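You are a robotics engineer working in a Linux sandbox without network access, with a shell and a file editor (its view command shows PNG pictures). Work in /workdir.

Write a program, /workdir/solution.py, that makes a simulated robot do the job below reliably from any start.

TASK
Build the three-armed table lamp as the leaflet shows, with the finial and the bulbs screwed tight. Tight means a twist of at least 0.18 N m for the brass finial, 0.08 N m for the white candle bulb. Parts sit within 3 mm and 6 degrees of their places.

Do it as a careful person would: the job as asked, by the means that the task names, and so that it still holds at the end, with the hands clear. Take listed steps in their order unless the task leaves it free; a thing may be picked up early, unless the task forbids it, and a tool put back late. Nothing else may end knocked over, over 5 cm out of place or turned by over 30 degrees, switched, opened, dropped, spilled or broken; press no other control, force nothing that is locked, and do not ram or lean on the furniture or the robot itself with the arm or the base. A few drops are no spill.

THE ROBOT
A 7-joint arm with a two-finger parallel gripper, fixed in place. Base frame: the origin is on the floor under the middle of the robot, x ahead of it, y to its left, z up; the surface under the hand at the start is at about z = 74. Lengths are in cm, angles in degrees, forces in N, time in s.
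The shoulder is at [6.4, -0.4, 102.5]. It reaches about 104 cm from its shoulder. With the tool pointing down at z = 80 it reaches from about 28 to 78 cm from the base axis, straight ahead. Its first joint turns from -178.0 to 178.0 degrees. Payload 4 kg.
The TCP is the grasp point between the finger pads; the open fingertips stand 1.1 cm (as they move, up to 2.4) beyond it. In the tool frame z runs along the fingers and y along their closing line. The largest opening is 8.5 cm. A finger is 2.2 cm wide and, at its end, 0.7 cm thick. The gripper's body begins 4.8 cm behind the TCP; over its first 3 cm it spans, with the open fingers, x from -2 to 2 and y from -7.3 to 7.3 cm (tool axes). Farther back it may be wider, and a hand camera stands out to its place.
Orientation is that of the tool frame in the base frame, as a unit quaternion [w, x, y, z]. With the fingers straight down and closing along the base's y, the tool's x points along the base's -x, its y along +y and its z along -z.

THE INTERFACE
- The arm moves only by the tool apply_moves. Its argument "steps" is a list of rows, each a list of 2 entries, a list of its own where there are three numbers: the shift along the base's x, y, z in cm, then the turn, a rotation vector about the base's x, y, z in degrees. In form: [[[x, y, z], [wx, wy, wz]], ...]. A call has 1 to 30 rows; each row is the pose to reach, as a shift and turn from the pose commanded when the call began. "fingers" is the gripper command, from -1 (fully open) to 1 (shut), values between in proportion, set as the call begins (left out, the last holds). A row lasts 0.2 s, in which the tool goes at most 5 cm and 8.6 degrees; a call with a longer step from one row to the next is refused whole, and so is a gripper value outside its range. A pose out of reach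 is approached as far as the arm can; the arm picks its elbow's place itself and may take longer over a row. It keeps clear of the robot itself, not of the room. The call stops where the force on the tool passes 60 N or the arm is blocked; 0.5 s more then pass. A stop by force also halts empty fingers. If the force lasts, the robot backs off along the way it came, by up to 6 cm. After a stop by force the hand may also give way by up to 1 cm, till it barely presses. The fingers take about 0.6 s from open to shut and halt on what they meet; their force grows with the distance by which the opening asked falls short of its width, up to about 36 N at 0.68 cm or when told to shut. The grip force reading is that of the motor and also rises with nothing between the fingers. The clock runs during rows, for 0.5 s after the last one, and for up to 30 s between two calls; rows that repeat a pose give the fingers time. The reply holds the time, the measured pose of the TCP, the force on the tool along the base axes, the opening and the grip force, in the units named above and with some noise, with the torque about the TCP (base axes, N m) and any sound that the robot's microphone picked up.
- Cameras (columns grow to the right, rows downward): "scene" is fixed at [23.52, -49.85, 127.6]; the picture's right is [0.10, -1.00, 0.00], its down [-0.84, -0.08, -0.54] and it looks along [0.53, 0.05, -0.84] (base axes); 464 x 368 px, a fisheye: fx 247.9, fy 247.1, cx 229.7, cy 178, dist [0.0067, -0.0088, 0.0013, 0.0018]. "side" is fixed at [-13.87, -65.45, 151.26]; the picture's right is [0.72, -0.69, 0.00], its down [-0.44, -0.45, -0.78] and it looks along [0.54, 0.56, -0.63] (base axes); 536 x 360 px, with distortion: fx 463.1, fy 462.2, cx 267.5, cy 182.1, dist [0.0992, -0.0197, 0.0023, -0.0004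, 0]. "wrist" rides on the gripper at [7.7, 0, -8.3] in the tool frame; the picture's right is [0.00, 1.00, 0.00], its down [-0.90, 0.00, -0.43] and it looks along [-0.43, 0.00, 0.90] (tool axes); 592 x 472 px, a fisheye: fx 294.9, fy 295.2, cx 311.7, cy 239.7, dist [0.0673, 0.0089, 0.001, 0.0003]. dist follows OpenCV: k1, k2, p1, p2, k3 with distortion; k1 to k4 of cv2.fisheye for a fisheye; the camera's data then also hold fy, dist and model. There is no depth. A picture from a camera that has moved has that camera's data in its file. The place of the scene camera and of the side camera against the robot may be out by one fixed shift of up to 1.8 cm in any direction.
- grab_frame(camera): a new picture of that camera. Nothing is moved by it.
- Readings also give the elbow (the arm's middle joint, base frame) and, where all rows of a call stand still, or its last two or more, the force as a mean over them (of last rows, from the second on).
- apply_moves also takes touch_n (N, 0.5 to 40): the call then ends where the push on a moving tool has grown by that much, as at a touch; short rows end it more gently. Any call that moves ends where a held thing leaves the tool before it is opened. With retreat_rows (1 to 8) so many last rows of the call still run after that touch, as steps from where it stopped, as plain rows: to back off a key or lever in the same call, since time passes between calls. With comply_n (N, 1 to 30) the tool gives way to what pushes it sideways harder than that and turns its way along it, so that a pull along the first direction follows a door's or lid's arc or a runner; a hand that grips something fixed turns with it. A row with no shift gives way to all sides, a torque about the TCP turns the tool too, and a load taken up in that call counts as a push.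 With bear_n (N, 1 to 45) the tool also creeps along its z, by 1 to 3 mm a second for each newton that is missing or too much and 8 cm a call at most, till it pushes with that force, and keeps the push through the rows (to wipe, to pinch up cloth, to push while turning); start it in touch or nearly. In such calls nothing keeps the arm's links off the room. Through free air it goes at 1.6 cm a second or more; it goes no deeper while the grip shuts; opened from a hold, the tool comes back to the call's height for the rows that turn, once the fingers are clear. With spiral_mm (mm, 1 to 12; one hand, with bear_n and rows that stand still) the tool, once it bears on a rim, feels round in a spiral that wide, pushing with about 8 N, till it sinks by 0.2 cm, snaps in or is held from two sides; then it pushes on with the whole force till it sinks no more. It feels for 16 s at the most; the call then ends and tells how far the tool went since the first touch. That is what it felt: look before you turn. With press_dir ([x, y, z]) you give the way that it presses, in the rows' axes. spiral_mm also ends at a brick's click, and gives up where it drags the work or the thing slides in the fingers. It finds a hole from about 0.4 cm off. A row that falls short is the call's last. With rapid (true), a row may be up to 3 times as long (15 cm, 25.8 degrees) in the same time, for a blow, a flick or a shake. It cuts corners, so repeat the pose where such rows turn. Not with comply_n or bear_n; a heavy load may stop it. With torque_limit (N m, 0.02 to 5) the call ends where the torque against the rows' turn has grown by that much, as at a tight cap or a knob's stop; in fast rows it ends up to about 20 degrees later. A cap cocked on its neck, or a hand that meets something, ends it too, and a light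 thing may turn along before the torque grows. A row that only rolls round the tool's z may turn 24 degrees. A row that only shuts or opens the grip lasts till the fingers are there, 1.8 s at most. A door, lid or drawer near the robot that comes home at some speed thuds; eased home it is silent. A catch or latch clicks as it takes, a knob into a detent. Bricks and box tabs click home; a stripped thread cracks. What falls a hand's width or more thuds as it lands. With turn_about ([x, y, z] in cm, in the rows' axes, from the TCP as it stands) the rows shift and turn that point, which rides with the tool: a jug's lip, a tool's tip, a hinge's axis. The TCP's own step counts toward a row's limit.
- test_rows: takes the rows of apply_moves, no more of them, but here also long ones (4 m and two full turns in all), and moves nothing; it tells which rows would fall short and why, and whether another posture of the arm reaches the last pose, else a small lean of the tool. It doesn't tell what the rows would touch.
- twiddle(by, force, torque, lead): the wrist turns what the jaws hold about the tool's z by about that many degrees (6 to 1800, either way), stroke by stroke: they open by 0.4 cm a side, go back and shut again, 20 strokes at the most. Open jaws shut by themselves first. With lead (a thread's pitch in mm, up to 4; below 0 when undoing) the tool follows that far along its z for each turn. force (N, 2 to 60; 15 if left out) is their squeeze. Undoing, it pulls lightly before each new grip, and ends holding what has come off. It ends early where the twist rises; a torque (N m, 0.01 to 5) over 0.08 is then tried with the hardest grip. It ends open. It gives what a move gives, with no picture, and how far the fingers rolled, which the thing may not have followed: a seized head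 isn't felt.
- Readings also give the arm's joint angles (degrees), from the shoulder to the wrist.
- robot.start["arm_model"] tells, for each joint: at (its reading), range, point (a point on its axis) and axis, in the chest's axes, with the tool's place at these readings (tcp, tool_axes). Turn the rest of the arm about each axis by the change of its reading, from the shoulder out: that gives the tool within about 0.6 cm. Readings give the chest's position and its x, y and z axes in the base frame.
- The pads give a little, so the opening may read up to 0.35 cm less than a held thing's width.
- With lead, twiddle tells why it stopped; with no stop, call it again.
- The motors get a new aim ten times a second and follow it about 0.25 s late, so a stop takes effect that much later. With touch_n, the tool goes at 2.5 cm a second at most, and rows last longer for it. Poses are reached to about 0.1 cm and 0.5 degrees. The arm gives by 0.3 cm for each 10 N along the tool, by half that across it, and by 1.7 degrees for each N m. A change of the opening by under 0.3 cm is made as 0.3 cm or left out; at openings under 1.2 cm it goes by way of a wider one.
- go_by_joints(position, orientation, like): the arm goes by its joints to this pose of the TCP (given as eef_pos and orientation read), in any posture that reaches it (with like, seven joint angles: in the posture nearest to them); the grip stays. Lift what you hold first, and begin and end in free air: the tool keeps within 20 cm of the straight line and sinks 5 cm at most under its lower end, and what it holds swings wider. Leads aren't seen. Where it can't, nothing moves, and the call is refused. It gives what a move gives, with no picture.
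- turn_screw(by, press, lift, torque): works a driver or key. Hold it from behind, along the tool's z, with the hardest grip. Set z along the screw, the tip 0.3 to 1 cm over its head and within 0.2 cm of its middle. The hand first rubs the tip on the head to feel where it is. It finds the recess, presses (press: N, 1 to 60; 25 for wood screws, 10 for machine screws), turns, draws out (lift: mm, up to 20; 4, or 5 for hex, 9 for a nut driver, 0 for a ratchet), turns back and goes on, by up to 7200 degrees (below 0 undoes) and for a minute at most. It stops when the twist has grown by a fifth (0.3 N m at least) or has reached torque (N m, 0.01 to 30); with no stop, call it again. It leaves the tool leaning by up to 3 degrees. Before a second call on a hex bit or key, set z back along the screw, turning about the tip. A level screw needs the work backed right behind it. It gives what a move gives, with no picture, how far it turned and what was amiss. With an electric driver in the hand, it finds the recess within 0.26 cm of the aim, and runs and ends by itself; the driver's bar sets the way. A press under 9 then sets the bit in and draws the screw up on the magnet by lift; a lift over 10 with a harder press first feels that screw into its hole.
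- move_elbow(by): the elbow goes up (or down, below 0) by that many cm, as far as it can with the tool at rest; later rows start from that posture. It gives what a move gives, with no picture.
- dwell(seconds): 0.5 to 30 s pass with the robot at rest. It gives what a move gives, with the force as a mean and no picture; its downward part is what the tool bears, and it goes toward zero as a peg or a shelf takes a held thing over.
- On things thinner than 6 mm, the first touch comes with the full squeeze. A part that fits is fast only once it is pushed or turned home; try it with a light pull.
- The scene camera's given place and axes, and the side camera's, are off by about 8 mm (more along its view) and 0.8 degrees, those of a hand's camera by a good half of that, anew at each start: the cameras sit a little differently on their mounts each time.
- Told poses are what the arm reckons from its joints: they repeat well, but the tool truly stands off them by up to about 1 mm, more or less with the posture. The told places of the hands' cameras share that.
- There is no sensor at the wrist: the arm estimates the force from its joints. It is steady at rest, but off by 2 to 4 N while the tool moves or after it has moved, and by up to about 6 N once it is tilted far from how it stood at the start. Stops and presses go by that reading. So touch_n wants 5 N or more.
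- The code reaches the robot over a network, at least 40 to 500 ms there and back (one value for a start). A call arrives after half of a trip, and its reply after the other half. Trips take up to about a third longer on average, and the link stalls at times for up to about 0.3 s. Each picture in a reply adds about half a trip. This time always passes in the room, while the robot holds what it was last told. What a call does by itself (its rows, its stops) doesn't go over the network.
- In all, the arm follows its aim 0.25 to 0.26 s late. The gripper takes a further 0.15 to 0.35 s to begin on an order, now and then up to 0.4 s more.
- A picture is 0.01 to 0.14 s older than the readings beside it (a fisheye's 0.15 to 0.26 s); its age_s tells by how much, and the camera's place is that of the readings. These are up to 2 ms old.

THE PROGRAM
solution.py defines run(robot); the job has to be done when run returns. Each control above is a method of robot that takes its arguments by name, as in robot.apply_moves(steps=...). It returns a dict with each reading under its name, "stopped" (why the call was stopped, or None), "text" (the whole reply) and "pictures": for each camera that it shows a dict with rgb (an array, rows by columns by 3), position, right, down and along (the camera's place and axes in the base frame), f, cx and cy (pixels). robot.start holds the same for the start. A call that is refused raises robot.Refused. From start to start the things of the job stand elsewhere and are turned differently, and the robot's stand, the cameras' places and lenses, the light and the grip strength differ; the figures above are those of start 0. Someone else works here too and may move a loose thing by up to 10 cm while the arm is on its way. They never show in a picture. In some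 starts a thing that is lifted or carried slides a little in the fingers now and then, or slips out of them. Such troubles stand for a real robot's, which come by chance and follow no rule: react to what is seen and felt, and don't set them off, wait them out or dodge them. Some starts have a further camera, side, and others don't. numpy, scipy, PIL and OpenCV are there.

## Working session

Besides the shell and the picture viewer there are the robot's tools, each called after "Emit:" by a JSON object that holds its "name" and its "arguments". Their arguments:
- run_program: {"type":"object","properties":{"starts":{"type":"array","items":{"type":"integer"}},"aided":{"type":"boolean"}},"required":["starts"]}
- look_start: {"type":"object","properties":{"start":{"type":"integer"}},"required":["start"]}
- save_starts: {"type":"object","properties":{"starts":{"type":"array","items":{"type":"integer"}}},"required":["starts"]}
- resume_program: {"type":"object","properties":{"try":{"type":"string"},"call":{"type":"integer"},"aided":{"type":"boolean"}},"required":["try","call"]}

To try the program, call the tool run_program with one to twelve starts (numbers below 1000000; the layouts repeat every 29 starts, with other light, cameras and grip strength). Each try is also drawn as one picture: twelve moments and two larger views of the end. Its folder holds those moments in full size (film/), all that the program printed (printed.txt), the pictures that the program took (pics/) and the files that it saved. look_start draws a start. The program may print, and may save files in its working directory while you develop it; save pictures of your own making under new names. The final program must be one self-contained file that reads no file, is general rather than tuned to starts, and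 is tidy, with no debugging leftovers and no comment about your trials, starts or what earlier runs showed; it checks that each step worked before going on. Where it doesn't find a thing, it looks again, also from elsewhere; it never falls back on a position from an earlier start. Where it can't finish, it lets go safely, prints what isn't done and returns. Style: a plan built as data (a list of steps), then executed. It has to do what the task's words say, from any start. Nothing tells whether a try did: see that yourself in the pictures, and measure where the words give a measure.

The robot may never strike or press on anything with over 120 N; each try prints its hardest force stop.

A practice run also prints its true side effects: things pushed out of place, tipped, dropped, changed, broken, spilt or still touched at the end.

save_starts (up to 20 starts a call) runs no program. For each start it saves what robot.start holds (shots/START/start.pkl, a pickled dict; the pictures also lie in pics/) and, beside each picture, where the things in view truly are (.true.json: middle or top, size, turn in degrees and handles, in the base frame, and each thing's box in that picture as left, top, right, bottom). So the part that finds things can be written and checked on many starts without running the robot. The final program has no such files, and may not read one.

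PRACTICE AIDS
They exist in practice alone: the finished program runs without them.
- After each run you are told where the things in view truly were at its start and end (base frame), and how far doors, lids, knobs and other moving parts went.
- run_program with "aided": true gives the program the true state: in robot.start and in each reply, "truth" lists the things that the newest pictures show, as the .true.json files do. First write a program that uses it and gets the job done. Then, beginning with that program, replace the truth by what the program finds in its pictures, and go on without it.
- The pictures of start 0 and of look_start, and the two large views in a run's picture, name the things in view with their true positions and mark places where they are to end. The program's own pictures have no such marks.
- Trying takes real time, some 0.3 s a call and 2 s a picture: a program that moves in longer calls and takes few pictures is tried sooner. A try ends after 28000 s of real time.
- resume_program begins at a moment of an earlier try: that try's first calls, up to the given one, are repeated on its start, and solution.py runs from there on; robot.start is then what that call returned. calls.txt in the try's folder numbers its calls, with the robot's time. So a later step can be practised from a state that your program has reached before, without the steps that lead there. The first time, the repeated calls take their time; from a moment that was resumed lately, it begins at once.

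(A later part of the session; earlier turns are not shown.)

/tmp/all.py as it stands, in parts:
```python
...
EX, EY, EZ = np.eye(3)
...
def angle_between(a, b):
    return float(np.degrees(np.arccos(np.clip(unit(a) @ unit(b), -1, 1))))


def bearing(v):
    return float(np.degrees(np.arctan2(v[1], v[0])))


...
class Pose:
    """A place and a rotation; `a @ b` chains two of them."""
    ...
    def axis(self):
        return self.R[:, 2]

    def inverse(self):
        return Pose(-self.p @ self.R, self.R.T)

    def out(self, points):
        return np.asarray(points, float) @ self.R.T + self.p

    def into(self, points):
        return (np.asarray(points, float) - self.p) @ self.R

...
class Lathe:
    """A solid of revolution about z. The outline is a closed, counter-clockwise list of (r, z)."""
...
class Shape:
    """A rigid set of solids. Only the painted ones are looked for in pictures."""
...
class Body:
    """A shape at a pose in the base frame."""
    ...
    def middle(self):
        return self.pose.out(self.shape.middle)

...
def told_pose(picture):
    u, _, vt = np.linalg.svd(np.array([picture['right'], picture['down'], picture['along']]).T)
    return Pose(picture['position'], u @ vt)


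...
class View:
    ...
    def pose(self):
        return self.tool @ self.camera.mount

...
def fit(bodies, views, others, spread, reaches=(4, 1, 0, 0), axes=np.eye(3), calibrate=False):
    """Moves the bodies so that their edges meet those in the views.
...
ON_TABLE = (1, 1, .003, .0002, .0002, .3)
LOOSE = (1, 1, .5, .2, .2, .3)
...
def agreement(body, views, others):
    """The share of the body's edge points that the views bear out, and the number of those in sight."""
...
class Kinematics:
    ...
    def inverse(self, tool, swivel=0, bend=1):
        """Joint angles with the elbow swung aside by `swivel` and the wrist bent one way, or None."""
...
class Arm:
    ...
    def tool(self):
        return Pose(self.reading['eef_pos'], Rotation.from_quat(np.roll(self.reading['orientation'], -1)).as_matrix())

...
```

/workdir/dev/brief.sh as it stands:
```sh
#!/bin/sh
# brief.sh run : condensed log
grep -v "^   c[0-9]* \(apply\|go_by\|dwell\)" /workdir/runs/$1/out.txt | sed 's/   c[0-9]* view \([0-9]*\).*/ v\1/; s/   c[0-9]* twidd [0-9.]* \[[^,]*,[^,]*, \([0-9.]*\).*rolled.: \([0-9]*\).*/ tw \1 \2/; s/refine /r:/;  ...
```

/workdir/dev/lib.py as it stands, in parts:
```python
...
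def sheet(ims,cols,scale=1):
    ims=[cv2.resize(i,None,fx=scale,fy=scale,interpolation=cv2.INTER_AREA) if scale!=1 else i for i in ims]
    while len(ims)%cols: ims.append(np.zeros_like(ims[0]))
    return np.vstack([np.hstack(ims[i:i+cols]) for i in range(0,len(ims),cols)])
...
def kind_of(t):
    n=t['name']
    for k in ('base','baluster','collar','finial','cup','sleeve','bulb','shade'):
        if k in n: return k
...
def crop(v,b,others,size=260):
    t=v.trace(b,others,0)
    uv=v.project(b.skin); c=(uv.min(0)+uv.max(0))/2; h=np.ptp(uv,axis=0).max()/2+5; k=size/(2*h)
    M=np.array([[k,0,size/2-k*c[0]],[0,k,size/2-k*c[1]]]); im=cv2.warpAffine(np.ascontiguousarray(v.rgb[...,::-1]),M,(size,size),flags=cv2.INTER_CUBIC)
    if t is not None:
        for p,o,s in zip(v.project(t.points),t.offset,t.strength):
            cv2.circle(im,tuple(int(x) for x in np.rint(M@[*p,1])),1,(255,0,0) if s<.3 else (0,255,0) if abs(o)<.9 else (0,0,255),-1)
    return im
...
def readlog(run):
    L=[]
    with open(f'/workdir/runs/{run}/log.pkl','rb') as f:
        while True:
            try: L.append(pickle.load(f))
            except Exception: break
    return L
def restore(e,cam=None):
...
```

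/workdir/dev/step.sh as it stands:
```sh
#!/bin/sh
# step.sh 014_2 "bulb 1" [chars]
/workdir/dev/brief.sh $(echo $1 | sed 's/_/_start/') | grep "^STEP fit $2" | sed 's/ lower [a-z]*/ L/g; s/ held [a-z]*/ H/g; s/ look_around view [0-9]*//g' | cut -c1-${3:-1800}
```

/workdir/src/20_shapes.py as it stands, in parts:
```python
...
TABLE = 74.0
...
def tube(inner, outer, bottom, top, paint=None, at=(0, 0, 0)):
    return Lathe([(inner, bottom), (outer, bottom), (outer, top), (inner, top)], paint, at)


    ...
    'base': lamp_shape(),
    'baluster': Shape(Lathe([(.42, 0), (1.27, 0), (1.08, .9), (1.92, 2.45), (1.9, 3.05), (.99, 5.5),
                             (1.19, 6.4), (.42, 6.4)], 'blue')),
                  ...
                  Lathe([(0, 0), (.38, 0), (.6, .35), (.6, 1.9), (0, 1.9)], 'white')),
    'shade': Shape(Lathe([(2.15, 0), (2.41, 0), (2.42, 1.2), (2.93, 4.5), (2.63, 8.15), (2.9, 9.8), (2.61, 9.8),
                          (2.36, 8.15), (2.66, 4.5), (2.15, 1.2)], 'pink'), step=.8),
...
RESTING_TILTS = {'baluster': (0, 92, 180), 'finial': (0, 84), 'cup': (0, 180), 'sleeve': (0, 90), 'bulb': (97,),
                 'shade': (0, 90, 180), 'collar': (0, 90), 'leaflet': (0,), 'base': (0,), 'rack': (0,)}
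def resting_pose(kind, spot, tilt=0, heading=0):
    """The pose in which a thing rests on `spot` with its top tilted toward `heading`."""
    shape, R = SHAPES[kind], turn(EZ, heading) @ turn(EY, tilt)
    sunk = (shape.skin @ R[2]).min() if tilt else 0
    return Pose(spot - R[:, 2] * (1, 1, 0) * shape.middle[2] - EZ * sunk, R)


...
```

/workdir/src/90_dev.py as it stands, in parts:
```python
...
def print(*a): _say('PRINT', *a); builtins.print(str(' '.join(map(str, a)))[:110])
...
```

```bash
cd /workdir && python3 - <<'E'
f='src/20_shapes.py'
s=open(f).read()
a=s.index("    'baluster': Shape("); b=s.index("    'shade': Shape(")
s=s[:a]+"""    'baluster': Shape(Lathe([(.43, 0), (1.28, 0), (1.07, .93), (1.93, 2.5), (1.91, 3.02), (.99, 5.42),
                             (1.2, 6.4), (.43, 6.4)], 'blue')),
    'collar': Shape(tube(.43, 1.55, 0, 1.18, 'brass'), step=.4),
    'finial': Shape(Lathe([(0, 1.3), (.48, 1.3), (.48, 0), (1.15, 0), (1.15, 1.4), (1.32, 2.2), (1.3, 2.97),
                           (.78, 3.7), (.1, 4.28), (0, 4.28)], 'brass'), step=.4),
    'cup': Shape(Lathe([(1.02, 0), (1.5, 0), (2.81, .5), (2.88, 1.46), (2.54, 1.46), (2.48, .65), (1.02, .57)],
                       'brass')),
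    'sleeve': Shape(tube(1.01, 1.34, 0, 3.88, 'white'), step=.4),
    'bulb': Shape(Lathe([(0, 0), (.31, 0), (.58, .36), (.58, 1.92), (1.61, 4.08), (1.7, 5.1), (1.35, 6.66),
                         (.7, 8.06), (.15, 8.72), (0, 8.72)], 'white')),
"""+s[b:]
open(f,'w').write(s)
E
cat > dev/t5.py <<'E'
import sys; sys.path.insert(0,'/workdir/dev')
from lib import *
kind=sys.argv[1]; half=dict(bulb=4.4,finial=2.15)[kind]
for run in sorted(glob.glob(f'/workdir/runs/{sys.argv[2]}')):
    run=run.split('/')[-1]; L=readlog(run)
    for i in range(len(L)-4):
        if [e['who'] for e in L[i:i+4]]==['pick']*3+['deliver'] and L[i+3]['held'][0]==kind:
            vs=[restore(L[j]) for j in range(i,i+5)]
            v,B,h=vs[2]; b=min([x for x in B if x.kind==kind],key=lambda x:np.linalg.norm(x.middle-v.tool.p))
            fit([b],[vs[0][0],vs[1][0]],B,ON_TABLE); g=v.tool.inverse()@b.pose
            c0=g.out(EZ*half); s=f'{run[9:]}:{i} {"side" if g.axis[0]<0 else "end "} y{c0[1]:.2f}'
            for j in (2,3,4):
                v=vs[j][0]; t=Body(kind,v.tool@g); fit([t],[v],[],(.3,.3,.3,.1,.1,.1),(6,3,1,0,0)); gg=v.tool.inverse()@t.pose
                T=[x for x in L[i+j]['truth'] or [] if kind in x['name']]; T=min(T,key=lambda x:np.linalg.norm(x['centre']-t.middle)) if T else None
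                f=lambda a:' '.join('%d'%round(x) for x in a)
                s+=f' | fit {f((gg.out(EZ*half)-c0)*100)} r {f(np.degrees(np.cross(g.axis,gg.axis)[1:2]))} {f(np.degrees(gg.axis[1:2]))} ag{agreement(t,[v],[])[0]:.2f}'
                if T and j!=3: s+=f' T {f((v.tool.into(T["centre"])-c0)*100)} tilt {T["tilt"]}'
            print(s,flush=True)
E
timeout 300 python3 dev/t5.py bulb '014*'
```

```text
1:71 side y0.07 | fit -7 -8 6 r -1 0 ag0.70 T -8 -7 18 tilt 97 | fit -13 -6 14 r 3 -1 ag0.78 | fit -10 -7 14 r 3 -1 ag0.71 T -6 -13 21 tilt 4
1:84 side y-0.02 | fit -3 0 3 r -1 0 ag0.75 T -3 4 24 tilt 97 | fit -12 -1 5 r 3 -1 ag0.70 | fit -14 -2 3 r 4 0 ag0.72 T 1 -1 18 tilt 0
1:91 side y0.09 | fit 5 -7 4 r 3 1 ag0.62 T 7 -5 0 tilt 0 | fit 13 -4 -7 r 4 0 ag0.75 | fit 13 -4 -6 r 5 0 ag0.71 T 8 -3 -3 tilt 1
1:104 side y0.01 | fit -1 -3 6 r 0 0 ag0.79 T 3 -5 20 tilt 97 | fit -11 -4 20 r -2 0 ag0.53 | fit -18 -2 41 r -3 1 ag0.56 T -3 -2 18 tilt 2
12:73 side y0.08 | fit -2 -7 7 r -1 -1 ag0.74 T -3 -11 21 tilt 97 | fit 1 -5 2 r 1 -1 ag0.69 | fit 4 -5 -2 r 2 -1 ag0.67 T 10 -15 30 tilt 1
12:82 side y-0.09 | fit -6 9 3 r 0 -1 ag0.74 T -3 10 24 tilt 97 | fit -5 8 5 r 0 -1 ag0.70 | fit -5 9 0 r 2 -1 ag0.69 T -4 1 23 tilt 1
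12:91 end  y0.07 | fit 5 0 8 r 1 0 ag0.92 T -11 -4 32 tilt 97 | fit 4 0 9 r 1 0 ag0.92 | fit 3 0 9 r 0 0 ag0.97 T -6 -7 24 tilt 2
17:86 end  y-0.01 | fit 0 -1 26 r 1 2 ag0.79 T 0 1 23 tilt 97 | fit 0 9 12 r 0 -1 ag0.94 | fit 4 5 7 r 1 0 ag0.91 T -11 7 25 tilt 2
17:95 end  y0.02 | fit 3 6 7 r 0 0 ag0.80 T -10 4 22 tilt 97 | fit 8 9 15 r 2 1 ag0.78 | fit 0 1 17 r -1 2 ag0.77 T -9 -4 18 tilt 2
17:119 side y0.01 | fit -7 -2 7 r 0 -1 ag0.75 T -4 -4 23 tilt 97 | fit -6 -6 9 r 1 0 ag0.57 | fit -21 -1 12 r 4 -2 ag0.65 T 6 -8 23 tilt 5
2:72 end  y-0.05 | fit 5 17 10 r 0 1 ag0.93 T -1 4 23 tilt 97 | fit 4 19 12 r 0 1 ag0.86 | fit -1 16 18 r 0 1 ag0.88 T -5 12 22 tilt 4
2:101 end  y0.01 | fit 10 12 6 r 0 0 ag0.88 T 8 7 15 tilt 97 | fit 5 9 13 r 0 4 ag0.88 | fit 5 9 14 r 1 4 ag0.84 T 1 2 13 tilt 0
2:115 side y0.00 | fit -14 5 16 r 0 -1 ag0.71 T 4 8 26 tilt 97 | fit 41 -9 -16 r 7 -1 ag0.35 | fit 11 -2 63 r -8 -3 ag0.45 T 49 2 34 tilt 5
2:121 end  y0.04 | fit -2 5 10 r 4 -1 ag0.55 T 16 2 1 tilt 0 | fit 7 3 1 r -1 -2 ag0.78 | fit 4 2 6 r -1 -2 ag0.79 T 8 -1 11 tilt 2
2:130 side y0.02 | fit -8 2 8 r 0 0 ag0.76 T -9 0 15 tilt 96 | fit -10 8 13 r -1 -1 ag0.66 | fit -12 7 12 r 0 -1 ag0.68 T -7 -3 18 tilt 5
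20:84 end  y0.01 | fit 5 4 9 r 0 0 ag0.96 T 1 8 21 tilt 97 | fit 6 4 9 r 1 0 ag0.94 | fit 6 4 8 r 0 1 ag0.91 T -1 6 35 tilt 2
20:93 end  y0.05 | fit 5 1 11 r 1 0 ag0.96 T -2 -4 24 tilt 97 | fit 7 0 9 r 1 0 ag0.94 | fit 8 0 7 r 1 0 ag0.93 T -4 8 34 tilt 2
20:102 end  y0.03 | fit 4 3 13 r 1 0 ag0.90 T 0 -7 22 tilt 97 | fit 5 2 12 r 1 1 ag0.93 | fit 6 2 10 r 1 1 ag0.92 T -13 0 22 tilt 0
3:83 side y0.03 | fit 8 -1 -5 r 0 0 ag0.74 T 14 -11 13 tilt 96 | fit 9 -4 -6 r 3 0 ag0.54 | fit -10 2 10 r 2 -1 ag0.63 T 13 -5 7 tilt 6
3:90 end  y0.03 | fit 8 1 -7 r 1 1 ag0.64 T 13 -4 0 tilt 0 | fit 17 5 -14 r 3 1 ag0.85 | fit 15 5 -11 r 3 1 ag0.82 T 14 4 -1 tilt 1
3:98 side y-0.05 | fit -7 7 8 r -1 -2 ag0.69 T -1 0 25 tilt 97 | fit -13 7 10 r 3 -2 ag0.75 | fit -5 9 5 r 2 -2 ag0.63 T -2 8 27 tilt 1
3:107 side y-0.06 | fit -3 8 4 r 0 0 ag0.79 T 6 3 21 tilt 97 | fit -14 9 12 r 0 -1 ag0.72 | fit -8 10 9 r 0 -1 ag0.69 T 0 12 17 tilt 1
4:71 side y-0.04 | fit -5 3 6 r -2 0 ag0.73 T 6 5 28 tilt 96 | fit -5 2 -9 r 5 -1 ag0.81 | fit -5 2 -9 r 4 -1 ag0.80 T -5 -4 30 tilt 1
4:103 end  y0.04 | fit 12 -1 -6 r 2 0 ag0.66 T 9 0 4 tilt 0 | fit 23 1 -13 r 4 0 ag0.75 | fit 16 -2 -6 r 5 0 ag0.73 T 17 7 4 tilt 1
4:117 side y0.05 | fit -4 -5 2 r -1 0 ag0.69 T 5 -4 34 tilt 97 | fit -16 -6 17 r 2 0 ag0.75 | fit -16 -6 17 r 2 0 ag0.73 T -2 -5 31 tilt 6
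4:124 end  y0.06 | fit 20 1 -16 r 1 0 ag0.65 T 18 1 -2 tilt 0 | fit 19 0 9 r -3 4 ag0.90 | fit 29 -3 -4 r -3 -2 ag0.51 T 24 0 19 tilt 5
4:145 side y0.02 | fit 4 -2 1 r 0 0 ag0.81 T -1 -5 19 tilt 97 | fit -34 3 44 r 0 -1 ag0.59 | fit -8 -2 26 r 0 1 ag0.66 T 6 -10 27 tilt 1
4:159 side y0.00 | fit -8 2 3 r 2 0 ag0.75 T 0 3 28 tilt 99 | fit -16 3 18 r 7 0 ag0.64 | fit -17 3 25 r 1 0 ag0.71 T -8 -1 22 tilt 5
5:97 side y-0.04 | fit -6 8 7 r -2 -1 ag0.77 T -4 -3 23 tilt 97 | fit -12 10 16 r 1 -4 ag0.80 | fit -14 11 17 r 1 -4 ag0.73 T -10 7 22 tilt 4
5:103 side y0.04 | fit 9 -2 -3 r 1 0 ag0.68 T 14 -8 -2 tilt 0 | fit 11 -1 -7 r -4 -3 ag0.87 | fit 10 0 -4 r -3 -3 ag0.77 T 5 -10 1 tilt 6
5:112 end  y-0.01 | fit 2 11 -2 r 0 0 ag0.93 T -11 3 10 tilt 97 | fit 5 10 2 r 1 0 ag0.91 | fit 3 12 -5 r 0 0 ag0.90 T -5 11 8 tilt 1
5:121 end  y-0.02 | fit 5 11 12 r 1 0 ag1.00 T -12 -1 32 tilt 96 | fit 2 11 23 r 1 1 ag0.93 | fit 5 14 12 r 1 0 ag0.89 T -11 7 34 tilt 3
7:86 end  y0.01 | fit 4 5 12 r 0 0 ag0.96 T -4 -2 26 tilt 97 | fit 4 5 11 r 0 0 ag0.87 | fit 3 4 12 r 0 0 ag0.92 T -4 2 26 tilt 3
7:94 end  y-0.03 | fit 3 8 18 r 0 1 ag0.92 T -7 2 28 tilt 97 | fit 4 6 16 r 0 1 ag0.87 | fit 2 7 17 r 0 1 ag0.90 T 0 10 29 tilt 1
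7:108 side y-0.00 | fit -6 -1 7 r 0 0 ag0.74 T -8 -4 18 tilt 97 | fit -16 -1 8 r 5 -1 ag0.74 | fit -14 -1 5 r 5 -1 ag0.76 T -6 -2 29 tilt 1
9:77 end  y0.05 | fit 2 2 3 r 0 0 ag0.85 T -10 -4 22 tilt 97 | fit -6 1 14 r -1 0 ag0.78 | fit -6 2 13 r -1 0 ag0.78 T -20 4 13 tilt 0
9:91 side y0.04 | fit -2 -4 5 r 0 0 ag0.72 T -13 2 12 tilt 97 | fit -10 -5 6 r 3 -1 ag0.66 | fit -9 -5 4 r 4 0 ag0.74 T 5 -5 24 tilt 1
9:98 end  y0.05 | fit 9 1 -8 r 2 0 ag0.64 T 14 -1 -1 tilt 0 | fit 16 0 -11 r 6 0 ag0.83 | fit 17 0 -12 r 5 0 ag0.79 T 14 -3 0 tilt 0
9:122 side y0.01 | fit -9 -3 4 r 1 0 ag0.79 T 3 6 22 tilt 97 | fit 1 2 2 r 0 0 ag0.60 | fit 0 2 4 r 0 0 ag0.63 T 11 -6 4 tilt 1
```

```bash
cd /workdir && cat > dev/t6.py <<'E'
import sys; sys.path.insert(0,'/workdir/dev')
from lib import *
for run in sorted(glob.glob(f'/workdir/runs/{sys.argv[1]}')):
    run=run.split('/')[-1]; L=readlog(run); prev=None; out=[]
    for i,e in enumerate(L):
        tool=told_pose(e['picture'])@Pose(*e['told']).inverse()
        h=e['held'] or (e['who']=='pick' and i+1<len(L) and L[i+1]['held'])
        if not h: prev=None; continue
        T=[x for x in e['truth'] or [] if kind_of(x)==h[0]]
        if not T: prev=None; continue
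        T=min(T,key=lambda x:np.linalg.norm(x['centre']-tool.p)); c=tool.into(T['centre'])
        if prev is not None and np.linalg.norm(c-prev)>.25 and np.linalg.norm(c)<8: out.append(f'{i}:{h[0]},{e["who"][:4]} tool{(c-prev).round(1)} w{(tool.R@(c-prev)).round(1)} t{T["tilt"]}')
        prev=c
    print(run,'; '.join(out[:9]))
E
timeout 300 python3 dev/t6.py '014*'; dev/step.sh 014_1 "bulb 2" 1500;  dev/step.sh 014_3 "bulb 1" 1200
```

```text
014_start1 
014_start12 
014_start17 37:cup,deli tool[-0.2  0.  -0.3] w[-0.2 -0.   0.3] t1; 150:bulb,look tool[ 0.5 -0.1 -0.2] w[ 0.2 -0.5  0.2] t52
014_start2 68:sleeve,deli tool[-0.  -0.1 -0.3] w[0.  0.1 0.3] t1; 78:bulb,look tool[-0.3  0.1  0. ] w[ 0.1  0.3 -0. ] t59; 80:bulb,look tool[-0.5  0.1 -0.1] w[-0.1  0.5  0.1] t62; 81:bulb,look tool[-0.4 -0.  -0.1] w[-0.2  0.4  0.1] t65; 119:bulb,deli tool[0.5 0.1 0.1] w[-0.1 -0.1 -0.5] t5; 145:bulb,look tool[ 0.5  0.  -0.1] w[0.3 0.4 0.1] t68
014_start20 
014_start3 54:cup,deli tool[-0.4  0.  -0.5] w[-0.4  0.1  0.5] t1
014_start4 81:bulb,look tool[ 0.3  0.  -0. ] w[0.2 0.3 0. ] t58
014_start5 74:cup,deli tool[ 0.2 -0.1  0.1] w[-0.1  0.1 -0.2] t1
014_start7 76:sleeve,deli tool[-0.  -0.  -0.3] w[-0.   0.   0.3] t0
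014_start9 94:bulb,deli tool[ 0.1 -0.2  0.2] w[-0.1 -0.1 -0.2] t1
STEP fit bulb 2 c344 825.1 857 64 pick bulb [54.74 -20.44 75.78] [-.99 .01 -.12] cost .3 lean 0 v79 r:bulb [.08 -.03 .] [.83 95.] v80 r:bulb [.01 .04 -.] [.81 100.] v81 grasp [.67 .02 1.55] [-56.63 -.3 8.69] set_down view 82 v82 H [.67 .02 1.55] [-56.63 -.3 8.69] [.84 44.] free [-.12 . .11] [-.03 -.01 -.19] .85 L -.07 v83 r:bulb [-.04 -.2 -.] [.83 97.] pick bulb [58.96 14.8 75.78] [-.96 -.25 -.12] cost 4.1 lean 50 v84 r:bulb [-.09 -.01 -.] [.79 94.] v85 r:bulb [-.03 .01 -.] [.77 122.] v86 grasp [3.18 .03 4.39] [-41.68 -.47 -39.31] deliver view 87 v87 H [3.18 .03 4.39] [-41.68 -.47 -39.31] [.4 133.] free [.1 -.01 -.28] [-3.65 -.08 4.27] .59 r:base [.09 .03 -.] [.68 733.] v88 H [3.18 .03 4.39] [-41.68 -.47 -39.31] [.37 133.] free [-.24 -.01 .13] [-.96 -.06 1.04] .59 r:base [.01 .02 -.02] [.62 876.] v89 H [3.18 .03 4.39] [-41.68 -.47 -39.31] [.37 133.] free [-.26 -.01 .14] [-.78 -.07 .85] .59 r:base [-. .03 .01] [.63 867.] L .1 v90 r:base [.02 -.02 -.] [.67 723.] r:bulb [-.07 -.41 -.] [.69 125.] pick bulb [63.08 -4.69 87.86] [. . 1.] cost 1.8 lean 0 v91 r:bulb [-.02 .36 .] [.78 55.] v92 r:bulb [-.01 -.01 .] [.75 83.] v93 grasp [.12 .09 5.7] [-.77 -.24 -57.29] deliver view 94 v94 H [.45 .09 5.66] [-4.41 -.15 -57.13] [.75 123.] free [. . -.] [. . .] .75 r:base [-. .01 .] [.74 573.] v95 H [.45 .09 5.66] [-4.41 -.15 -57.13] [.68 123.] free [.01 -. .03] [-.4 .07 .03] .68 r:base [.01 .02 -.] [.72 590.] L .0 v96 r:base [-. -.03 -.01] [.69 781.] r:bulb [-.13 .05 .] [.85 79.] screw_tight
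STEP fit bulb 1 c337 747.8 724 68 pick bulb [68.58 -12.45 75.58] [-.95 .28 -.11] cost 4.5 lean 50 v83 r:bulb [-.08 -.13 .] [.77 92.] v84 r:bulb [-. .02 .] [.82 114.] v85 grasp [3.05 .06 4.49] [-41.4 -.48 -39.6] deliver view 86 v86 H [3.18 .05 4.17] [-45.47 -.56 -34.85] [.63 130.] free [. . .] [. . .] .63 r:base [-.02 .08 -.03] [.7 991.] v87 H [3.18 .05 4.17] [-45.47 -.56 -34.85] [.59 130.] free [.16 . -.23] [-1.18 -.03 1.6] .59 r:base [.04 -.05 -.04] [.63 1038.] v88 H [3.18 .05 4.17] [-45.47 -.56 -34.85] [.57 130.] free [.01 . -.01] [.04 -.03 -.05] .59 r:base [.01 .03 -.05] [.63 1032.] L 1.06 L .4 v89 r:base [.02 .14 .01] [.71 751.] r:bulb [.14 -.41 .] [.67 125.] pick bulb [55.17 13.28 87.86] [. . 1.] cost 1.9 lean 0 v90 r:bulb [-.21 .3 .] [.84 64.] v91 r:bulb [-.01 -.01 .] [.76 82.] v92 grasp [.06 .02 5.6] [-.59 .45 -57.29] deliver view 93 v93 H [.27 .03 5.57] [-2.41 .54 -57.24] [.72 115.] free [-. -. .] [. . .] .72 r:base [-.15 .13 -.02] [.78 899.] v94 H [.27 .03 5.57] [-2.41 .54 -57.24] [.68 115.] free [.04 -. .02] [-.98 .17 .05] .75 r:base [.01 -.01 -.05] [.74 967.] L .12 v95 r:base [.03 -.01 -.04] [.76 846.] r:bulb [-.15 -.08 .] [.83 79.] screw_tight view 96 v96 r:base [.04 .0
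```

```bash
cd /workdir && dev/step.sh 014_3 "cup 2" 900; dev/step.sh 014_17 "cup 2" 1000; dev/step.sh 014_20 "cup 1" 700; dev/step.sh 014_3 "the baluster" 500; dev/step.sh 014_7 "the finial" 1500; dev/step.sh 014_4 "shade 2" 600;  dev/step.sh 014_5 "the collar" 600; dev/step.sh 014_5 "cup 3" 600; dev/step.sh 014_7 "shade 3" 600
```

```text
STEP fit cup 2 c198 517.9 519 48 pick cup [49.22 23.79 74.72] [. . 1.] cost .1 lean 0 v51 r:cup [-.01 -.04 .] [.83 184.] v52 r:cup [.04 .01 .] [.87 244.] v53 grasp [.09 .06 2.22] [-.27 -.41 -57.29] deliver view 54 v54 H [-.2 .06 1.7] [-.07 -.35 -57.29] [.87 261.] free [. . .] [. . .] .87 r:base [-.06 -.03 -.04] [.73 611.] v55 H [-.2 .06 1.7] [-.07 -.35 -57.29] [.87 261.] free [.01 -. -.] [-.17 .1 -.] .87 r:base [-.01 . -.06] [.73 598.] v56 H [-.2 .06 1.7] [-.07 -.35 -57.29] [.87 261.] free [. -. -.] [-.15 .1 -.] .88 r:base [.02 -. -.05] [.71 607.] L 1.29 L .07 v57 r:base [. -.02 -.04] [.72 647.] r:cup [-.02 .03 .] [.94 188.]
STEP fit cup 2 c169 454.6 448 35 pick cup [58.72 33.05 74.72] [-. . 1.] cost .3 lean 0 v41 r:cup [.06 .07 .] [.87 188.] v42 r:cup [.02 -.02 .] [.82 248.] v43PRINT fit cup 2: the fingers closed to .0 cm on the cup found [('cup', [63.3, 27.2, 74.7], 0)] pick cup [71.29 33.06 74.72] [-. -. 1.] cost .9 lean 10 v54 r:cup [.04 -.03 .] [.86 177.] v55 r:cup [-.02 .01 .] [.78 236.] v56 grasp [-.21 .03 2.29] [10.8 -.17 -56.27] deliver view 57 v57 H [-.21 .03 2.29] [10.8 -.17 -56.27] [.74 296.] free [-.03 -. .02] [-.11 .01 -.02] .82 r:base [.05 -.04 -.04] [.71 442.] v58 H [-.21 .03 2.29] [10.8 -.17 -56.27] [.72 296.] free [-.04 -. .02] [-.72 .02 -.13] .84 r:base [-.02 -. -.08] [.76 405.] L .08 v59 r:base [.04 -.01 -.04] [.7 551.] r:cup [-.05 .01 .] [.93 186.]
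STEP fit cup 1 c162 474.5 468 32 pick cup [49.12 46.1 74.72] [-. -. 1.] cost .1 lean 0 v34 r:cup [.03 .03 .] [.87 178.] v35 r:cup [.02 . .] [.87 238.] v36PRINT fit cup 1: the fingers closed to .0 cm on the cup found [('cup', [47.7, 40.5, 74.7], 0)] pick cup [47.72 40.52 74.72] [-. -. 1.] cost .1 lean 0 v47 r:cup [-.02 -.02 .] [.89 178.] v48 r:cup [.02 -.01 .] [.84 237.] v49 grasp [.11 .02 2.17] [.4 .19 -57.29] deliver view 50 v50 H [.11 .02 2.17] [.4 .19 -57.29] [.86 262.] free [.1 -. -.11] [-1.3 -.05 .01] .87 r:base [.01 .03 -.01] [.73 486.] v51 H [.11 .02 2.17] [.4 .19 -57.29] [.86 262.] free [.09 -. -.11] [-1.25 -.06 .] .87 r:base [. -. -.02] [.66 490.] L .0 v52 r:base [. -.02 -.01] [.71 
STEP fit the baluster c31 44.4 141 27 pick baluster [42.1 1.2 77.2] [-. . 1.] cost .6 lean 0 v10 r:baluster [-.04 -.02 .] [.87 89.] v11 r:baluster [-. -. .] [.01 138.]PRINT fit the baluster: the baluster is not where it should be found [('baluster', [49.5, -3.1, 77.2], 0)] pick baluster [49.52 -3.11 77.2] [-. . 1.] cost 1.1 lean 10 v22 r:baluster [-. .02 .] [.84 105.] v23 r:baluster [-.02 -.01 .] [.78 166.] v24 grasp [.37 .08 3.66] [-9.89 -.24 -56.43] deliver view 25 v25 H [.37 .08 3.66] [-9.89 
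STEP fit the finial c83 157.6 217 29 pick finial [72.57 18.19 75.38] [.93 .34 .1] cost 4.1 lean 0 v22 r:finial [.02 .02 -.] [.78 60.] v23 r:finial [.01 -. -.] [.78 76.] v24 grasp [-2.42 -.66 1.49] [54.79 15.56 -6.22] set_down view 25 v25 H [-2.42 -.66 1.49] [54.79 15.56 -6.22] [.45 63.] free [-.13 -.02 .04] [.18 -.01 1.79] .57 L -.0 v26 r:finial [-.09 .29 .] [.23 62.]PRINT fit the finial: the finial is not where it should be found [] pick finial [62.63 21.62 75.36] [-.68 -.73 .1] cost 4.1 lean 20 v37 r:finial [.01 .02 -.] [.77 54.] v38 r:finial [-.01 -.01 .] [.72 68.] v39 grasp [2.16 .02 2.6] [-51.37 -.22 -25.38] deliver view 40 v40 H [2.35 .03 2.32] [-51.42 -.16 -25.27] [.73 64.] free [. . -.] [. . .] .73 r:base [.01 . -.02] [.51 184.] v41 H [2.35 .03 2.32] [-51.42 -.16 -25.27] [.69 64.] free [.04 .01 -.04] [-.37 .08 .77] .73 r:base [.08 -.01 .04] [.61 483.] v42 H [2.35 .03 2.32] [-51.42 -.16 -25.27] [.7 64.] free [.04 .01 -.03] [-.31 .06 .65] .73 r:base [-.01 -.06 -.02] [.52 480.] L .37 L .34 L .35 L .36 L .31 L .18 v43 r:base [.12 -.11 -.01] [.81 115.] r:finial [-.01 -.05 .] [.53 92.] screw_tight view 44 v44 r:base [-.11 .2 -.01] [.8 362.] r:finial [-.1 .23 .] [.62 66.] tw 90.9 1030 tw 90.66 720 tw 90.49 399 v45 r:base [-.02 -.01 -.01] [.79 367.]
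STEP fit shade 2 c933 1877.7 1867 100 pick shade [62.88 36.95 78.9] [. -. 1.] cost .5 lean 10 v173 r:shade [-. -.04 -.] [.87 167.] v174 r:shade [. -.02 -.] [.8 249.] v175PRINT fit shade 2: a straight move ended early: stopped in row 6: the H left the tool; the commanded pose is now the measured one found [('shade', [62.5, 37.7, 78.9], 0)] pick shade [62.46 37.67 78.9] [. -. 1.] cost .5 lean 10 v186 r:shade [.03 -.07 -.] [.88 167.] v187 r:shade [-.01 -.01 -.] [.79 249.] v188 grasp [-1.61 .04 9.87] [9.83 -.04 -56.45] deliver view 189 v189 H [-1.61 .04 9.87] [9.83 -.04 -56.45] [.69 271.] free [-.
STEP fit the collar c58 118.9 192 30 pick collar [55.37 8.59 74.6] [. . 1.] cost 1.0 lean 0 v17 r:collar [-.03 .04 .] [.73 66.] v18 r:collar [-.02 -.02 .] [.69 85.] v19PRINT fit the collar: a straight move ended early: stopped in row 12: the H left the tool; the commanded pose is now the measured one found [('collar', [51.1, 7.5, 74.6], 0)] pick collar [51.11 7.46 74.6] [. . 1.] cost 2.5 lean 20 v30 r:collar [-.13 -.06 .] [.7 69.] v31 r:collar [.02 -. .] [.69 85.] v32 grasp [.54 .06 2.89] [-19.84 -.3 -53.75] deliver view 33 v33 H [.54 .06 2.89] [-19.84 -.3 -53.75] [.84 69.] free [-.02 -. .06] 
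STEP fit cup 3 c229 576.5 565 48 pick cup [74.16 43.07 74.72] [-. -. 1.] cost 2.0 lean 20 v58 r:cup [-.01 .06 .] [.95 140.] v59 r:cup [.03 -. .] [.86 186.] v60PRINT fit cup 3: a straight move ended early: stopped in row 11: the H left the tool; the commanded pose is now the measured one found [('cup', [74.1, 42.7, 74.7], 0)] pick cup [74.12 42.68 74.72] [-. -. 1.] cost 2.3 lean 30 v71 r:cup [. .14 .] [.86 200.] v72 r:cup [-.01 -.03 -.] [.86 255.] v73 grasp [.96 .06 2.35] [-28.86 .01 -49.5] deliver view 74 v74 H [1. .06 2.55] [-29.85 -.05 -48.9] [.73 250.] free [. . -.] [. . .] .73 r:base [-.08
STEP fit shade 3 c587 1434.2 1353 85 pick shade [40.16 6.58 78.9] [-. -. 1.] cost 1.0 lean 10 v130 r:shade [-.04 .05 -.] [.86 171.] v131 r:shade [-. -. -.] [.87 230.] v132PRINT fit shade 3: a straight move ended early: stopped in row 7: the H left the tool; the commanded pose is now the measured one found [('shade', [40.9, 5.3, 78.9], 0)] pick shade [40.86 5.31 78.9] [. . 1.] cost 1.0 lean 10 v143 r:shade [-.04 .02 -.] [.85 171.] v144 r:shade [-. -. -.] [.87 230.] v145 grasp [-1.64 .03 9.84] [9.51 -.04 -56.5] deliver view 146 v146 H [-1.64 .03 9.84] [9.51 -.04 -56.5] [.71 286.] free [-.08 -.01
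```

```bash
cd /workdir && dev/step.sh 014_17 "bulb 3" 4000 | sed 's/\( L 1\.[0-9]*\)\{8\}/ L../g; s/ r:base [^]]*][^]]*]//g'; echo;  dev/step.sh 014_3 "bulb 3" 1000| sed 's/ r:base [^]]*][^]]*]//g'; echo; dev/step.sh 014_9 "bulb 3" 600; echo; dev/step.sh 014_4 "bulb 2" 3500 | sed 's/ r:base [^]]*][^]]*]//g' | grep -o ".\{400\}PRINT.\{200\}"
```

```text
STEP fit bulb 3 c451 1086.6 1054 72 pick bulb [86.55 -28.83 75.78] [-.65 -.75 -.12] cost 4.2 lean 38 v103 r:bulb [.04 -.13 .] [0 0]PRINT fit bulb 3: the bulb is not where it should be found [] pick bulb [86.55 -28.83 75.78] [-.65 -.75 -.12] cost 4.3 lean 38 v114 r:bulb [.13 -.03 -.] [.72 116.] v115 r:bulb [. .01 -.] [.67 162.] v116 grasp [-.63 .02 2.11] [52.73 -.3 -22.42] set_down view 117 v117 H [-.62 .03 2.15] [52.65 -.11 -22.61] [.93 147.] free [-. -. .] [. . .] .93 L -.04 v118 r:bulb [-.16 .53 -.] [.74 109.] pick bulb [52.84 -22.47 75.78] [-.98 -.16 -.12] cost 4.1 lean 50 v119 r:bulb [-.05 -.09 -.] [.74 96.] v120 r:bulb [-.01 .01 -.] [.69 120.] v121 grasp [3.25 .11 4.33] [-41.96 -1.09 -39.] deliver view 122 v122 H [2.54 .09 5.] [-37.71 -1.22 -43.12] [.62 134.] free [. -. .] [. . .] .62 v123 H [2.54 .09 5.] [-37.71 -1.22 -43.12] [.57 134.] free [-. -. .] [.04 -.06 -.03] .57 v124 H [2.54 .09 5.] [-37.71 -1.22 -43.12] [.56 134.] free [.01 . -.02] [-.34 -.1 .3] .57 L.. L.. L.. L.. L 1.21 L 1.22PRINT fit bulb 3: the bulb does not go down on its seat H [2.54 .09 5.] [-37.71 -1.22 -43.12] [.19 134.] free [-.23 .01 .33] [8.7 -.04 -6.28] .4 found [] deliver view 135 v135 H [2.54 .09 5.] [-37.71 -1.22 -43.12] [.2 134.] free [-.2 . .82] [3.92 -.02 -3.14] .4 v136 H [2.54 .09 5.] [-37.71 -1.22 -43.12] [.22 134.] free [-.2 . .86] [5.14 -.01 -4.] .36 L.. L.. L.. L.. L 1.42 L 1.42PRINT fit bulb 3: the bulb does not go down on its seat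 H [2.54 .09 5.] [-37.71 -1.22 -43.12] [.14 134.] free [-.12 .01 .83] [2.71 -.01 -2.23] .39 found [] H [2.54 .09 5.] [-37.71 -1.22 -43.12] [.1 131.] free [-.25 . .96] [8.66 -.02 -6.25] .36 found [('shade', [59.6, 22.3, 78.9], 0)] deliver view 155 v155 H [2.54 .09 5.] [-37.71 -1.22 -43.12] [.09 131.] free [.53 .02 .52] [5.46 . -4.22] .32 v156 H [2.54 .09 5.] [-37.71 -1.22 -43.12] [.11 131.] free [.6 .02 .38] [-1.93 -.01 1.77] .34 v157 H [2.54 .09 5.] [-37.71 -1.22 -43.12] [.13 131.] free [.63 .02 .33] [-2.46 -.01 2.28] .33 L 1.18 L 1.2 L 1.15 L 1.14 L 1.13 L 1.13 L -.34 v158 r:bulb [.5 -.31 .] [.12 117.]PRINT fit bulb 3: the bulb is not where it should be found [] found [] found []PRINT fit bulb 3: no bulb was found

STEP fit bulb 3 c454 1123.5 1121 85 pick bulb [71.32 -25.34 75.78] [-.37 -.92 -.12] cost 6.5 lean 20 v107 r:bulb [.11 -.05 -.] [.82 98.] v108 r:bulb [-. .01 -.] [.77 129.] v109 grasp [4.53 .08 2.21] [-55.93 -.62 -12.42] deliver view 110 v110 H [4.53 .08 2.21] [-55.93 -.62 -12.42] [.46 141.] free [-.11 -.01 -.26] [-.55 .03 2.8] .68 v111 H [4.53 .08 2.21] [-55.93 -.62 -12.42] [.46 141.] free [-.12 -.01 -.26] [-.7 .07 3.72] .69 L 1.02 L .1 v112 r:bulb [-.04 -.07 .] [.3 161.]PRINT fit bulb 3: the bulb is not where it should be found [] screw_tight view 123 v123 r:bulb [.07 -.06 -.] [.91 81.] tw 88.3 1030 tw 88.38 32 v124

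STEP fit bulb 3 c483 1136.7 1123 79 pick bulb [84.01 -29.53 75.78] [.67 .73 -.12] cost 3.3 lean 24 v107 r:bulb [.18 -.1 -.] [.7 100.] v108 r:bulb [-.01 .01 -.] [.68 132.] v109 grasp [-.66 .05 1.71] [56.75 -.31 7.89] set_down view 110 v110 H [-.66 .05 1.71] [56.75 -.31 7.89] [.8 143.] free [-.1 -. .75] [.54 .2 -8.41] .85 L .04 v111 r:bulb [-.5 -.2 -.] [.33 98.]PRINT fit bulb 3: the bulb is not where it should be found [] pick bulb [64.58 10.24 75.78] [-.9 .41 -.12] cost 5.3 lean 30 v122 r:bulb [.02 .06 -.] [.78 98.] v123 r:bulb [.01 .01 -.] [.74 128.] v124 grasp [4.21 . 2.91] [-53.1 -.13 -21.51

] [.8 54.] v125 r:bulb [-.02 -. .] [.84 81.] v126 grasp [.07 .11 5.61] [-1.19 -.47 -57.28] deliver view 127 v127 H [-.35 .11 6.24] [2. -.45 -57.26] [.56 107.] free [. -. -.] [. . .] .56 v128 H [-.35 .11 6.24] [2. -.45 -57.26] [.47 107.] free [-.09 . .14] [.26 . .01] .55 L .67 L .66 L .68 L .68 L .68 L .66 L .64 L .63 L .6 L .59 L .59 L .59 L .58 L .6 L .59 L .54 v129 r:bulb [.13 -.37 -.] [.19 70.]PRINT fit bulb 2: the bulb is not where it should be found [('bulb', [62.2, -4.5, 75.8], 97)] pick bulb [88.16 -32.34 75.78] [.1 -.99 -.12] cost 4.6 lean 31 v140 r:bulb [.06 -.07 -.] [.77 92.] v141 r:bulb 
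```

```bash
cd /workdir && python3 - <<'E'
f='src/20_shapes.py'
s=open(f).read()
s=s.replace("sunk = (shape.skin @ R[2]).min() if tilt else 0","sunk = (shape.skin @ R[2]).min() + .1 if tilt % 180 else (shape.skin @ R[2]).min() if tilt else 0")
open(f,'w').write(s)
E
cat > dev/t5.py <<'E'
import sys; sys.path.insert(0,'/workdir/dev')
from lib import *
kind=sys.argv[1]; half=dict(bulb=4.4,finial=2.15)[kind]; f=lambda a:' '.join('%d'%round(x) for x in a)
for run in sorted(glob.glob(f'/workdir/runs/{sys.argv[2]}')):
    run=run.split('/')[-1]; L=readlog(run)
    for i in range(len(L)-4):
        if [e['who'] for e in L[i:i+4]]==['pick']*3+['deliver'] and L[i+3]['held'][0]==kind:
            vs=[restore(L[j]) for j in range(i,i+5)]
            v,B,h=vs[2]; b=min([x for x in B if x.kind==kind],key=lambda x:np.linalg.norm(x.middle-v.tool.p))
            if b.pose.axis[2]>.7: continue
            b.pose=resting_pose(kind,np.r_[b.middle[:2],TABLE],RESTING_TILTS[kind][-1],bearing(b.pose.axis))
            fit([b],[vs[0][0],vs[1][0]],B,ON_TABLE); g=v.tool.inverse()@b.pose; g.p[1]-=g.out(EZ*half)[1]-.03
            c=copy.copy(b); fit([c],[vs[0][0],vs[1][0]],B,LOOSE)
            c0=g.out(EZ*half); s=f'{run[9:]}:{i} {"side" if g.axis[0]<0 else "end "} z{b.middle[2]:.2f} {c.middle[2]:.2f} {angle_between(c.pose.axis,EZ):.1f}'
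            for j in (2,3,4):
                v=vs[j][0]; t=Body(kind,v.tool@g); a0=agreement(t,[v],[])[0]; tilt=angle_between(t.pose.axis,EZ); fit([t],[v],[],(.3,.03,.3,.0002,.0002,.0002),(6,3,1,0,0),v.tool.R); gg=v.tool.inverse()@t.pose
                T=[x for x in L[i+j]['truth'] or [] if kind in x['name']]; T=min(T,key=lambda x:np.linalg.norm(x['centre']-t.middle)) if T else None
                s+=f' | {f((gg.out(EZ*half)-c0)*100)} a{a0*100:.0f}>{agreement(t,[v],[])[0]*100:.0f}'
                if T and j!=3: s+=f' T {f((v.tool.into(T["centre"])-c0)*100)} t{T["tilt"]}/{tilt:.0f}'
            print(s,flush=True)
E
timeout 300 python3 dev/t5.py bulb '014*';timeout 300 python3 dev/t5.py finial '014*'
```

```text
1:71 side z75.68 75.83 91.5 | 0 -5 -2 a44>70 T 0 -3 12 t97/97 | 1 -6 10 a50>65 | 4 -6 7 a40>58 T 2 -9 15 t4/4
1:84 side z75.68 75.84 92.3 | 0 -6 -3 a43>69 T 4 -1 17 t97/97 | -17 -2 28 a34>56 | -2 -2 19 a37>59 T 9 -6 11 t0/1
1:104 side z75.68 75.93 98.1 | -2 -7 5 a41>79 T 10 -7 12 t97/97 | 6 -8 -3 a30>53 | -14 -3 25 a26>51 T 4 -4 9 t2/1
12:73 side z75.68 75.68 92.3 | 5 -3 -2 a62>74 T 4 -7 13 t97/97 | 3 -2 1 a59>68 | 1 -2 2 a62>71 T 17 -10 22 t1/1
12:82 side z75.68 75.76 95.2 | -3 -2 9 a51>63 T 5 -2 17 t97/97 | -3 -3 6 a49>62 | 7 -4 -3 a50>60 T 3 -10 16 t1/1
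12:91 end  z75.68 75.72 97.0 | 2 5 -3 a60>91 T -10 0 18 t97/97 | 0 7 -1 a43>94 | 0 7 -1 a44>95 T -5 -2 10 t2/2
17:86 end  z75.68 75.75 97.4 | -1 3 2 a77>85 T 0 -3 10 t97/97 | -1 3 0 a86>94 | 0 3 -2 a84>90 T -11 3 12 t2/2
17:95 end  z75.68 75.77 97.5 | 4 3 -3 a67>79 T -9 3 11 t97/97 | 3 10 12 a31>57 | 3 10 12 a31>57 T -8 -5 7 t2/1
17:119 side z75.68 75.82 90.4 | 0 -5 1 a51>74 T 4 -6 16 t97/97 | 3 -8 4 a15>58 | 1 -9 5 a18>63 T 14 -10 17 t5/6
2:72 end  z75.68 75.70 97.2 | 4 11 -1 a31>92 T 1 -3 9 t97/97 | 3 12 0 a26>90 | -5 8 8 a38>71 T -3 4 8 t4/3
2:101 end  z75.68 75.74 97.4 | 7 9 -4 a42>89 T 9 5 2 t97/97 | -7 6 7 a28>56 | -7 6 7 a18>47 T 1 0 1 t0/3
2:115 side z75.68 75.74 97.8 | -13 -1 12 a60>71 T 11 6 19 t97/97 | 42 -11 -6 a15>36 | 10 -4 16 a15>25 T 56 -1 27 t5/0
2:130 side z75.68 75.86 98.5 | 0 0 0 a76>76 T -2 -1 7 t96/97 | -2 3 3 a58>64 | -14 3 10 a55>59 T 0 -4 11 t5/5
20:84 end  z75.68 75.75 96.9 | 3 2 -1 a86>95 T 2 6 8 t97/97 | 3 3 -1 a75>93 | 3 4 -2 a73>92 T 0 4 21 t2/2
20:93 end  z75.68 75.70 97.1 | 0 3 3 a82>97 T -2 -2 11 t97/97 | 0 4 3 a73>96 | 1 4 2 a73>94 T -4 10 21 t2/1
20:102 end  z75.68 75.71 97.1 | 0 3 4 a71>90 T 0 -7 9 t97/97 | 1 4 3 a65>92 | 1 4 4 a66>92 T -13 0 9 t0/0
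3:83 side z75.68 75.73 92.4 | -3 -3 3 a66>70 T 8 -12 21 t96/97 | 0 -4 8 a33>56 | -22 0 27 a35>53 T 7 -5 14 t6/6
3:98 side z75.68 75.73 94.6 | -9 1 23 a38>57 T 6 -8 19 t97/97 | 7 3 -19 a43>60 | 16 4 -29 a34>53 T 6 1 21 t1/1
3:107 side z75.68 75.83 97.3 | 4 -2 -3 a72>80 T 13 -6 12 t97/97 | -6 0 2 a64>67 | 0 -2 0 a64>63 T 7 3 9 t1/1
4:71 side z75.68 75.97 98.1 | 0 -5 -5 a53>69 T 14 -2 21 t96/97 | -16 -2 25 a36>57 | -14 -2 24 a38>63 T 3 -11 23 t1/1
4:117 side z75.68 75.81 92.0 | 4 -4 -6 a58>70 T 13 -3 27 t97/97 | -2 -3 10 a49>68 | -7 -4 13 a49>69 T 6 -4 24 t6/5
4:145 side z75.68 75.93 97.1 | 11 -3 -6 a68>80 T 7 -6 10 t97/97 | -23 2 33 a33>61 | -24 2 34 a32>63 T 14 -11 18 t1/0
4:159 side z75.68 75.77 93.7 | 1 -1 -2 a73>75 T 8 0 21 t99/97 | -9 0 18 a42>61 | -7 0 19 a38>69 T 0 -4 15 t5/3
5:97 side z75.68 75.81 91.5 | 7 2 -20 a58>55 T 4 -10 16 t97/97 | 13 8 -47 a15>50 | 36 -8 -12 a19>35 T -3 0 15 t4/1
5:112 end  z75.68 75.67 97.1 | 2 6 8 a46>93 T -12 -1 20 t97/97 | -2 6 17 a41>88 | 2 7 5 a42>90 T -6 7 17 t1/0
5:121 end  z75.68 75.67 97.5 | -1 7 6 a44>97 T -11 -6 19 t96/97 | -5 8 17 a27>91 | -1 9 6 a35>89 T -11 2 21 t3/2
7:86 end  z75.68 75.71 96.9 | 2 3 1 a81>97 T -3 -4 12 t97/97 | 2 4 0 a67>89 | 2 4 1 a76>94 T -3 0 12 t3/2
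7:94 end  z75.68 75.70 97.1 | 2 4 6 a47>91 T -6 -4 15 t97/97 | 2 3 6 a46>84 | 3 3 4 a49>89 T 0 4 16 t1/0
7:108 side z75.68 75.79 92.7 | 1 -5 0 a50>77 T 0 -7 12 t97/97 | 4 -7 3 a31>68 | 6 -8 2 a33>64 T 2 -6 22 t1/1
9:77 end  z75.68 75.80 95.8 | 1 4 -6 a56>84 T -9 -2 11 t97/97 | 0 6 -4 a48>75 | 1 5 -5 a50>74 T -18 6 2 t0/1
9:91 side z75.68 75.81 94.1 | 3 -4 -1 a50>73 T -6 3 5 t97/97 | -3 1 24 a31>55 | -1 0 22 a39>59 T 12 -4 17 t1/0
9:122 side z75.68 75.91 98.3 | -2 -5 -1 a53>79 T 11 4 15 t97/97 | 8 -2 -3 a57>59 | 6 -2 -2 a57>61 T 18 -8 -3 t1/1
1:24 side z75.26 75.16 83.1 | 8 -2 -24 a54>84 T 4 -4 -13 t84/84 | 10 -2 -22 a62>96 | 12 -2 -23 a60>91 T 5 2 -11 t2/2
12:25 end  z75.26 75.89 78.9 | 34 1 -52 a19>74 T 17 -5 -20 t84/84 | 6 1 -26 a18>66 | 36 1 -57 a24>66 T 8 -4 -26 t1/1
17:26 side z75.26 75.26 84.3 | 11 0 -11 a50>62 T 18 -8 -8 t84/84 | 11 3 -7 a33>83 | 12 3 -8 a40>82 T 20 -9 -11 t1/1
2:23 end  z75.26 75.02 88.0 | 29 5 -29 a42>79 T 18 -2 -16 t84/84 | 23 5 -24 a52>77 | 19 3 -24 a48>66 T 16 3 -10 t1/1
20:25 side z75.26 75.28 81.2 | 21 -2 -40 a43>62 T 21 -16 -10 t84/84 | 18 0 -35 a52>80 | 19 0 -36 a50>80 T 13 -7 -25 t1/1
3:35 end  z75.26 75.39 81.7 | 36 2 -48 a27>73 T 9 -2 -17 t84/84 | 21 2 -41 a21>71 | 25 1 -44 a27>80 T 10 -8 -17 t3/2
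4:22 end  z75.26 75.53 79.7 | 36 -1 -44 a18>78 T 17 3 -16 t84/84 | 26 0 -35 a34>75 | 4 1 -19 a23>54 T 13 -4 -20 t1/1
5:36 side z75.26 75.10 81.4 | -3 2 3 a70>73 T 10 -4 -8 t84/84 | 3 1 -12 a73>89 | 2 2 -11 a81>94 T 5 -7 -10 t1/2
7:37 side z75.26 75.24 81.2 | 5 1 -18 a39>73 T 9 2 -11 t83/84 | 17 -1 -30 a50>88 | 17 -1 -29 a49>87 T 10 0 -5 t2/1
9:27 side z75.26 74.82 93.4 | 18 -3 -2 a28>70 T 27 8 5 t90/84 | 16 -1 4 a25>64 | 16 -1 5 a26>61 T 33 0 -1 t6/0
```

```bash
cd /workdir && cat > dev/t7.py <<'E'
import sys; sys.path.insert(0,'/workdir/dev')
from lib import *
kind='bulb'; ims=[]
for a in sys.argv[1:]:
    run,i,j=a.split(':'); i=int(i); j=int(j); L=readlog('014_start'+run)
    vs=[restore(L[k]) for k in (i,i+1,i+2,i+j)]
    v,B,h=vs[2]; b=min([x for x in B if x.kind==kind],key=lambda x:np.linalg.norm(x.middle-v.tool.p))
    b.pose=resting_pose(kind,np.r_[b.middle[:2],TABLE],RESTING_TILTS[kind][-1],bearing(b.pose.axis))
    fit([b],[vs[0][0],vs[1][0]],B,ON_TABLE); g=v.tool.inverse()@b.pose; g.p[1]-=g.out(EZ*4.4)[1]
    v=vs[3][0]; t=Body(kind,v.tool@g); fit([t],[v],[],(.003,.03,.003,.0002,.0002,.0002),(3,1,0,0),v.tool.R)
    ims.append(crop(v,t,[],620)[:,150:470])
cv2.imwrite('/workdir/v/s.png',sheet(ims,4))
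E
timeout 100 python3 dev/t7.py 1:84:3 4:145:3 5:97:4 2:115:4
```

```text
(no output)
```

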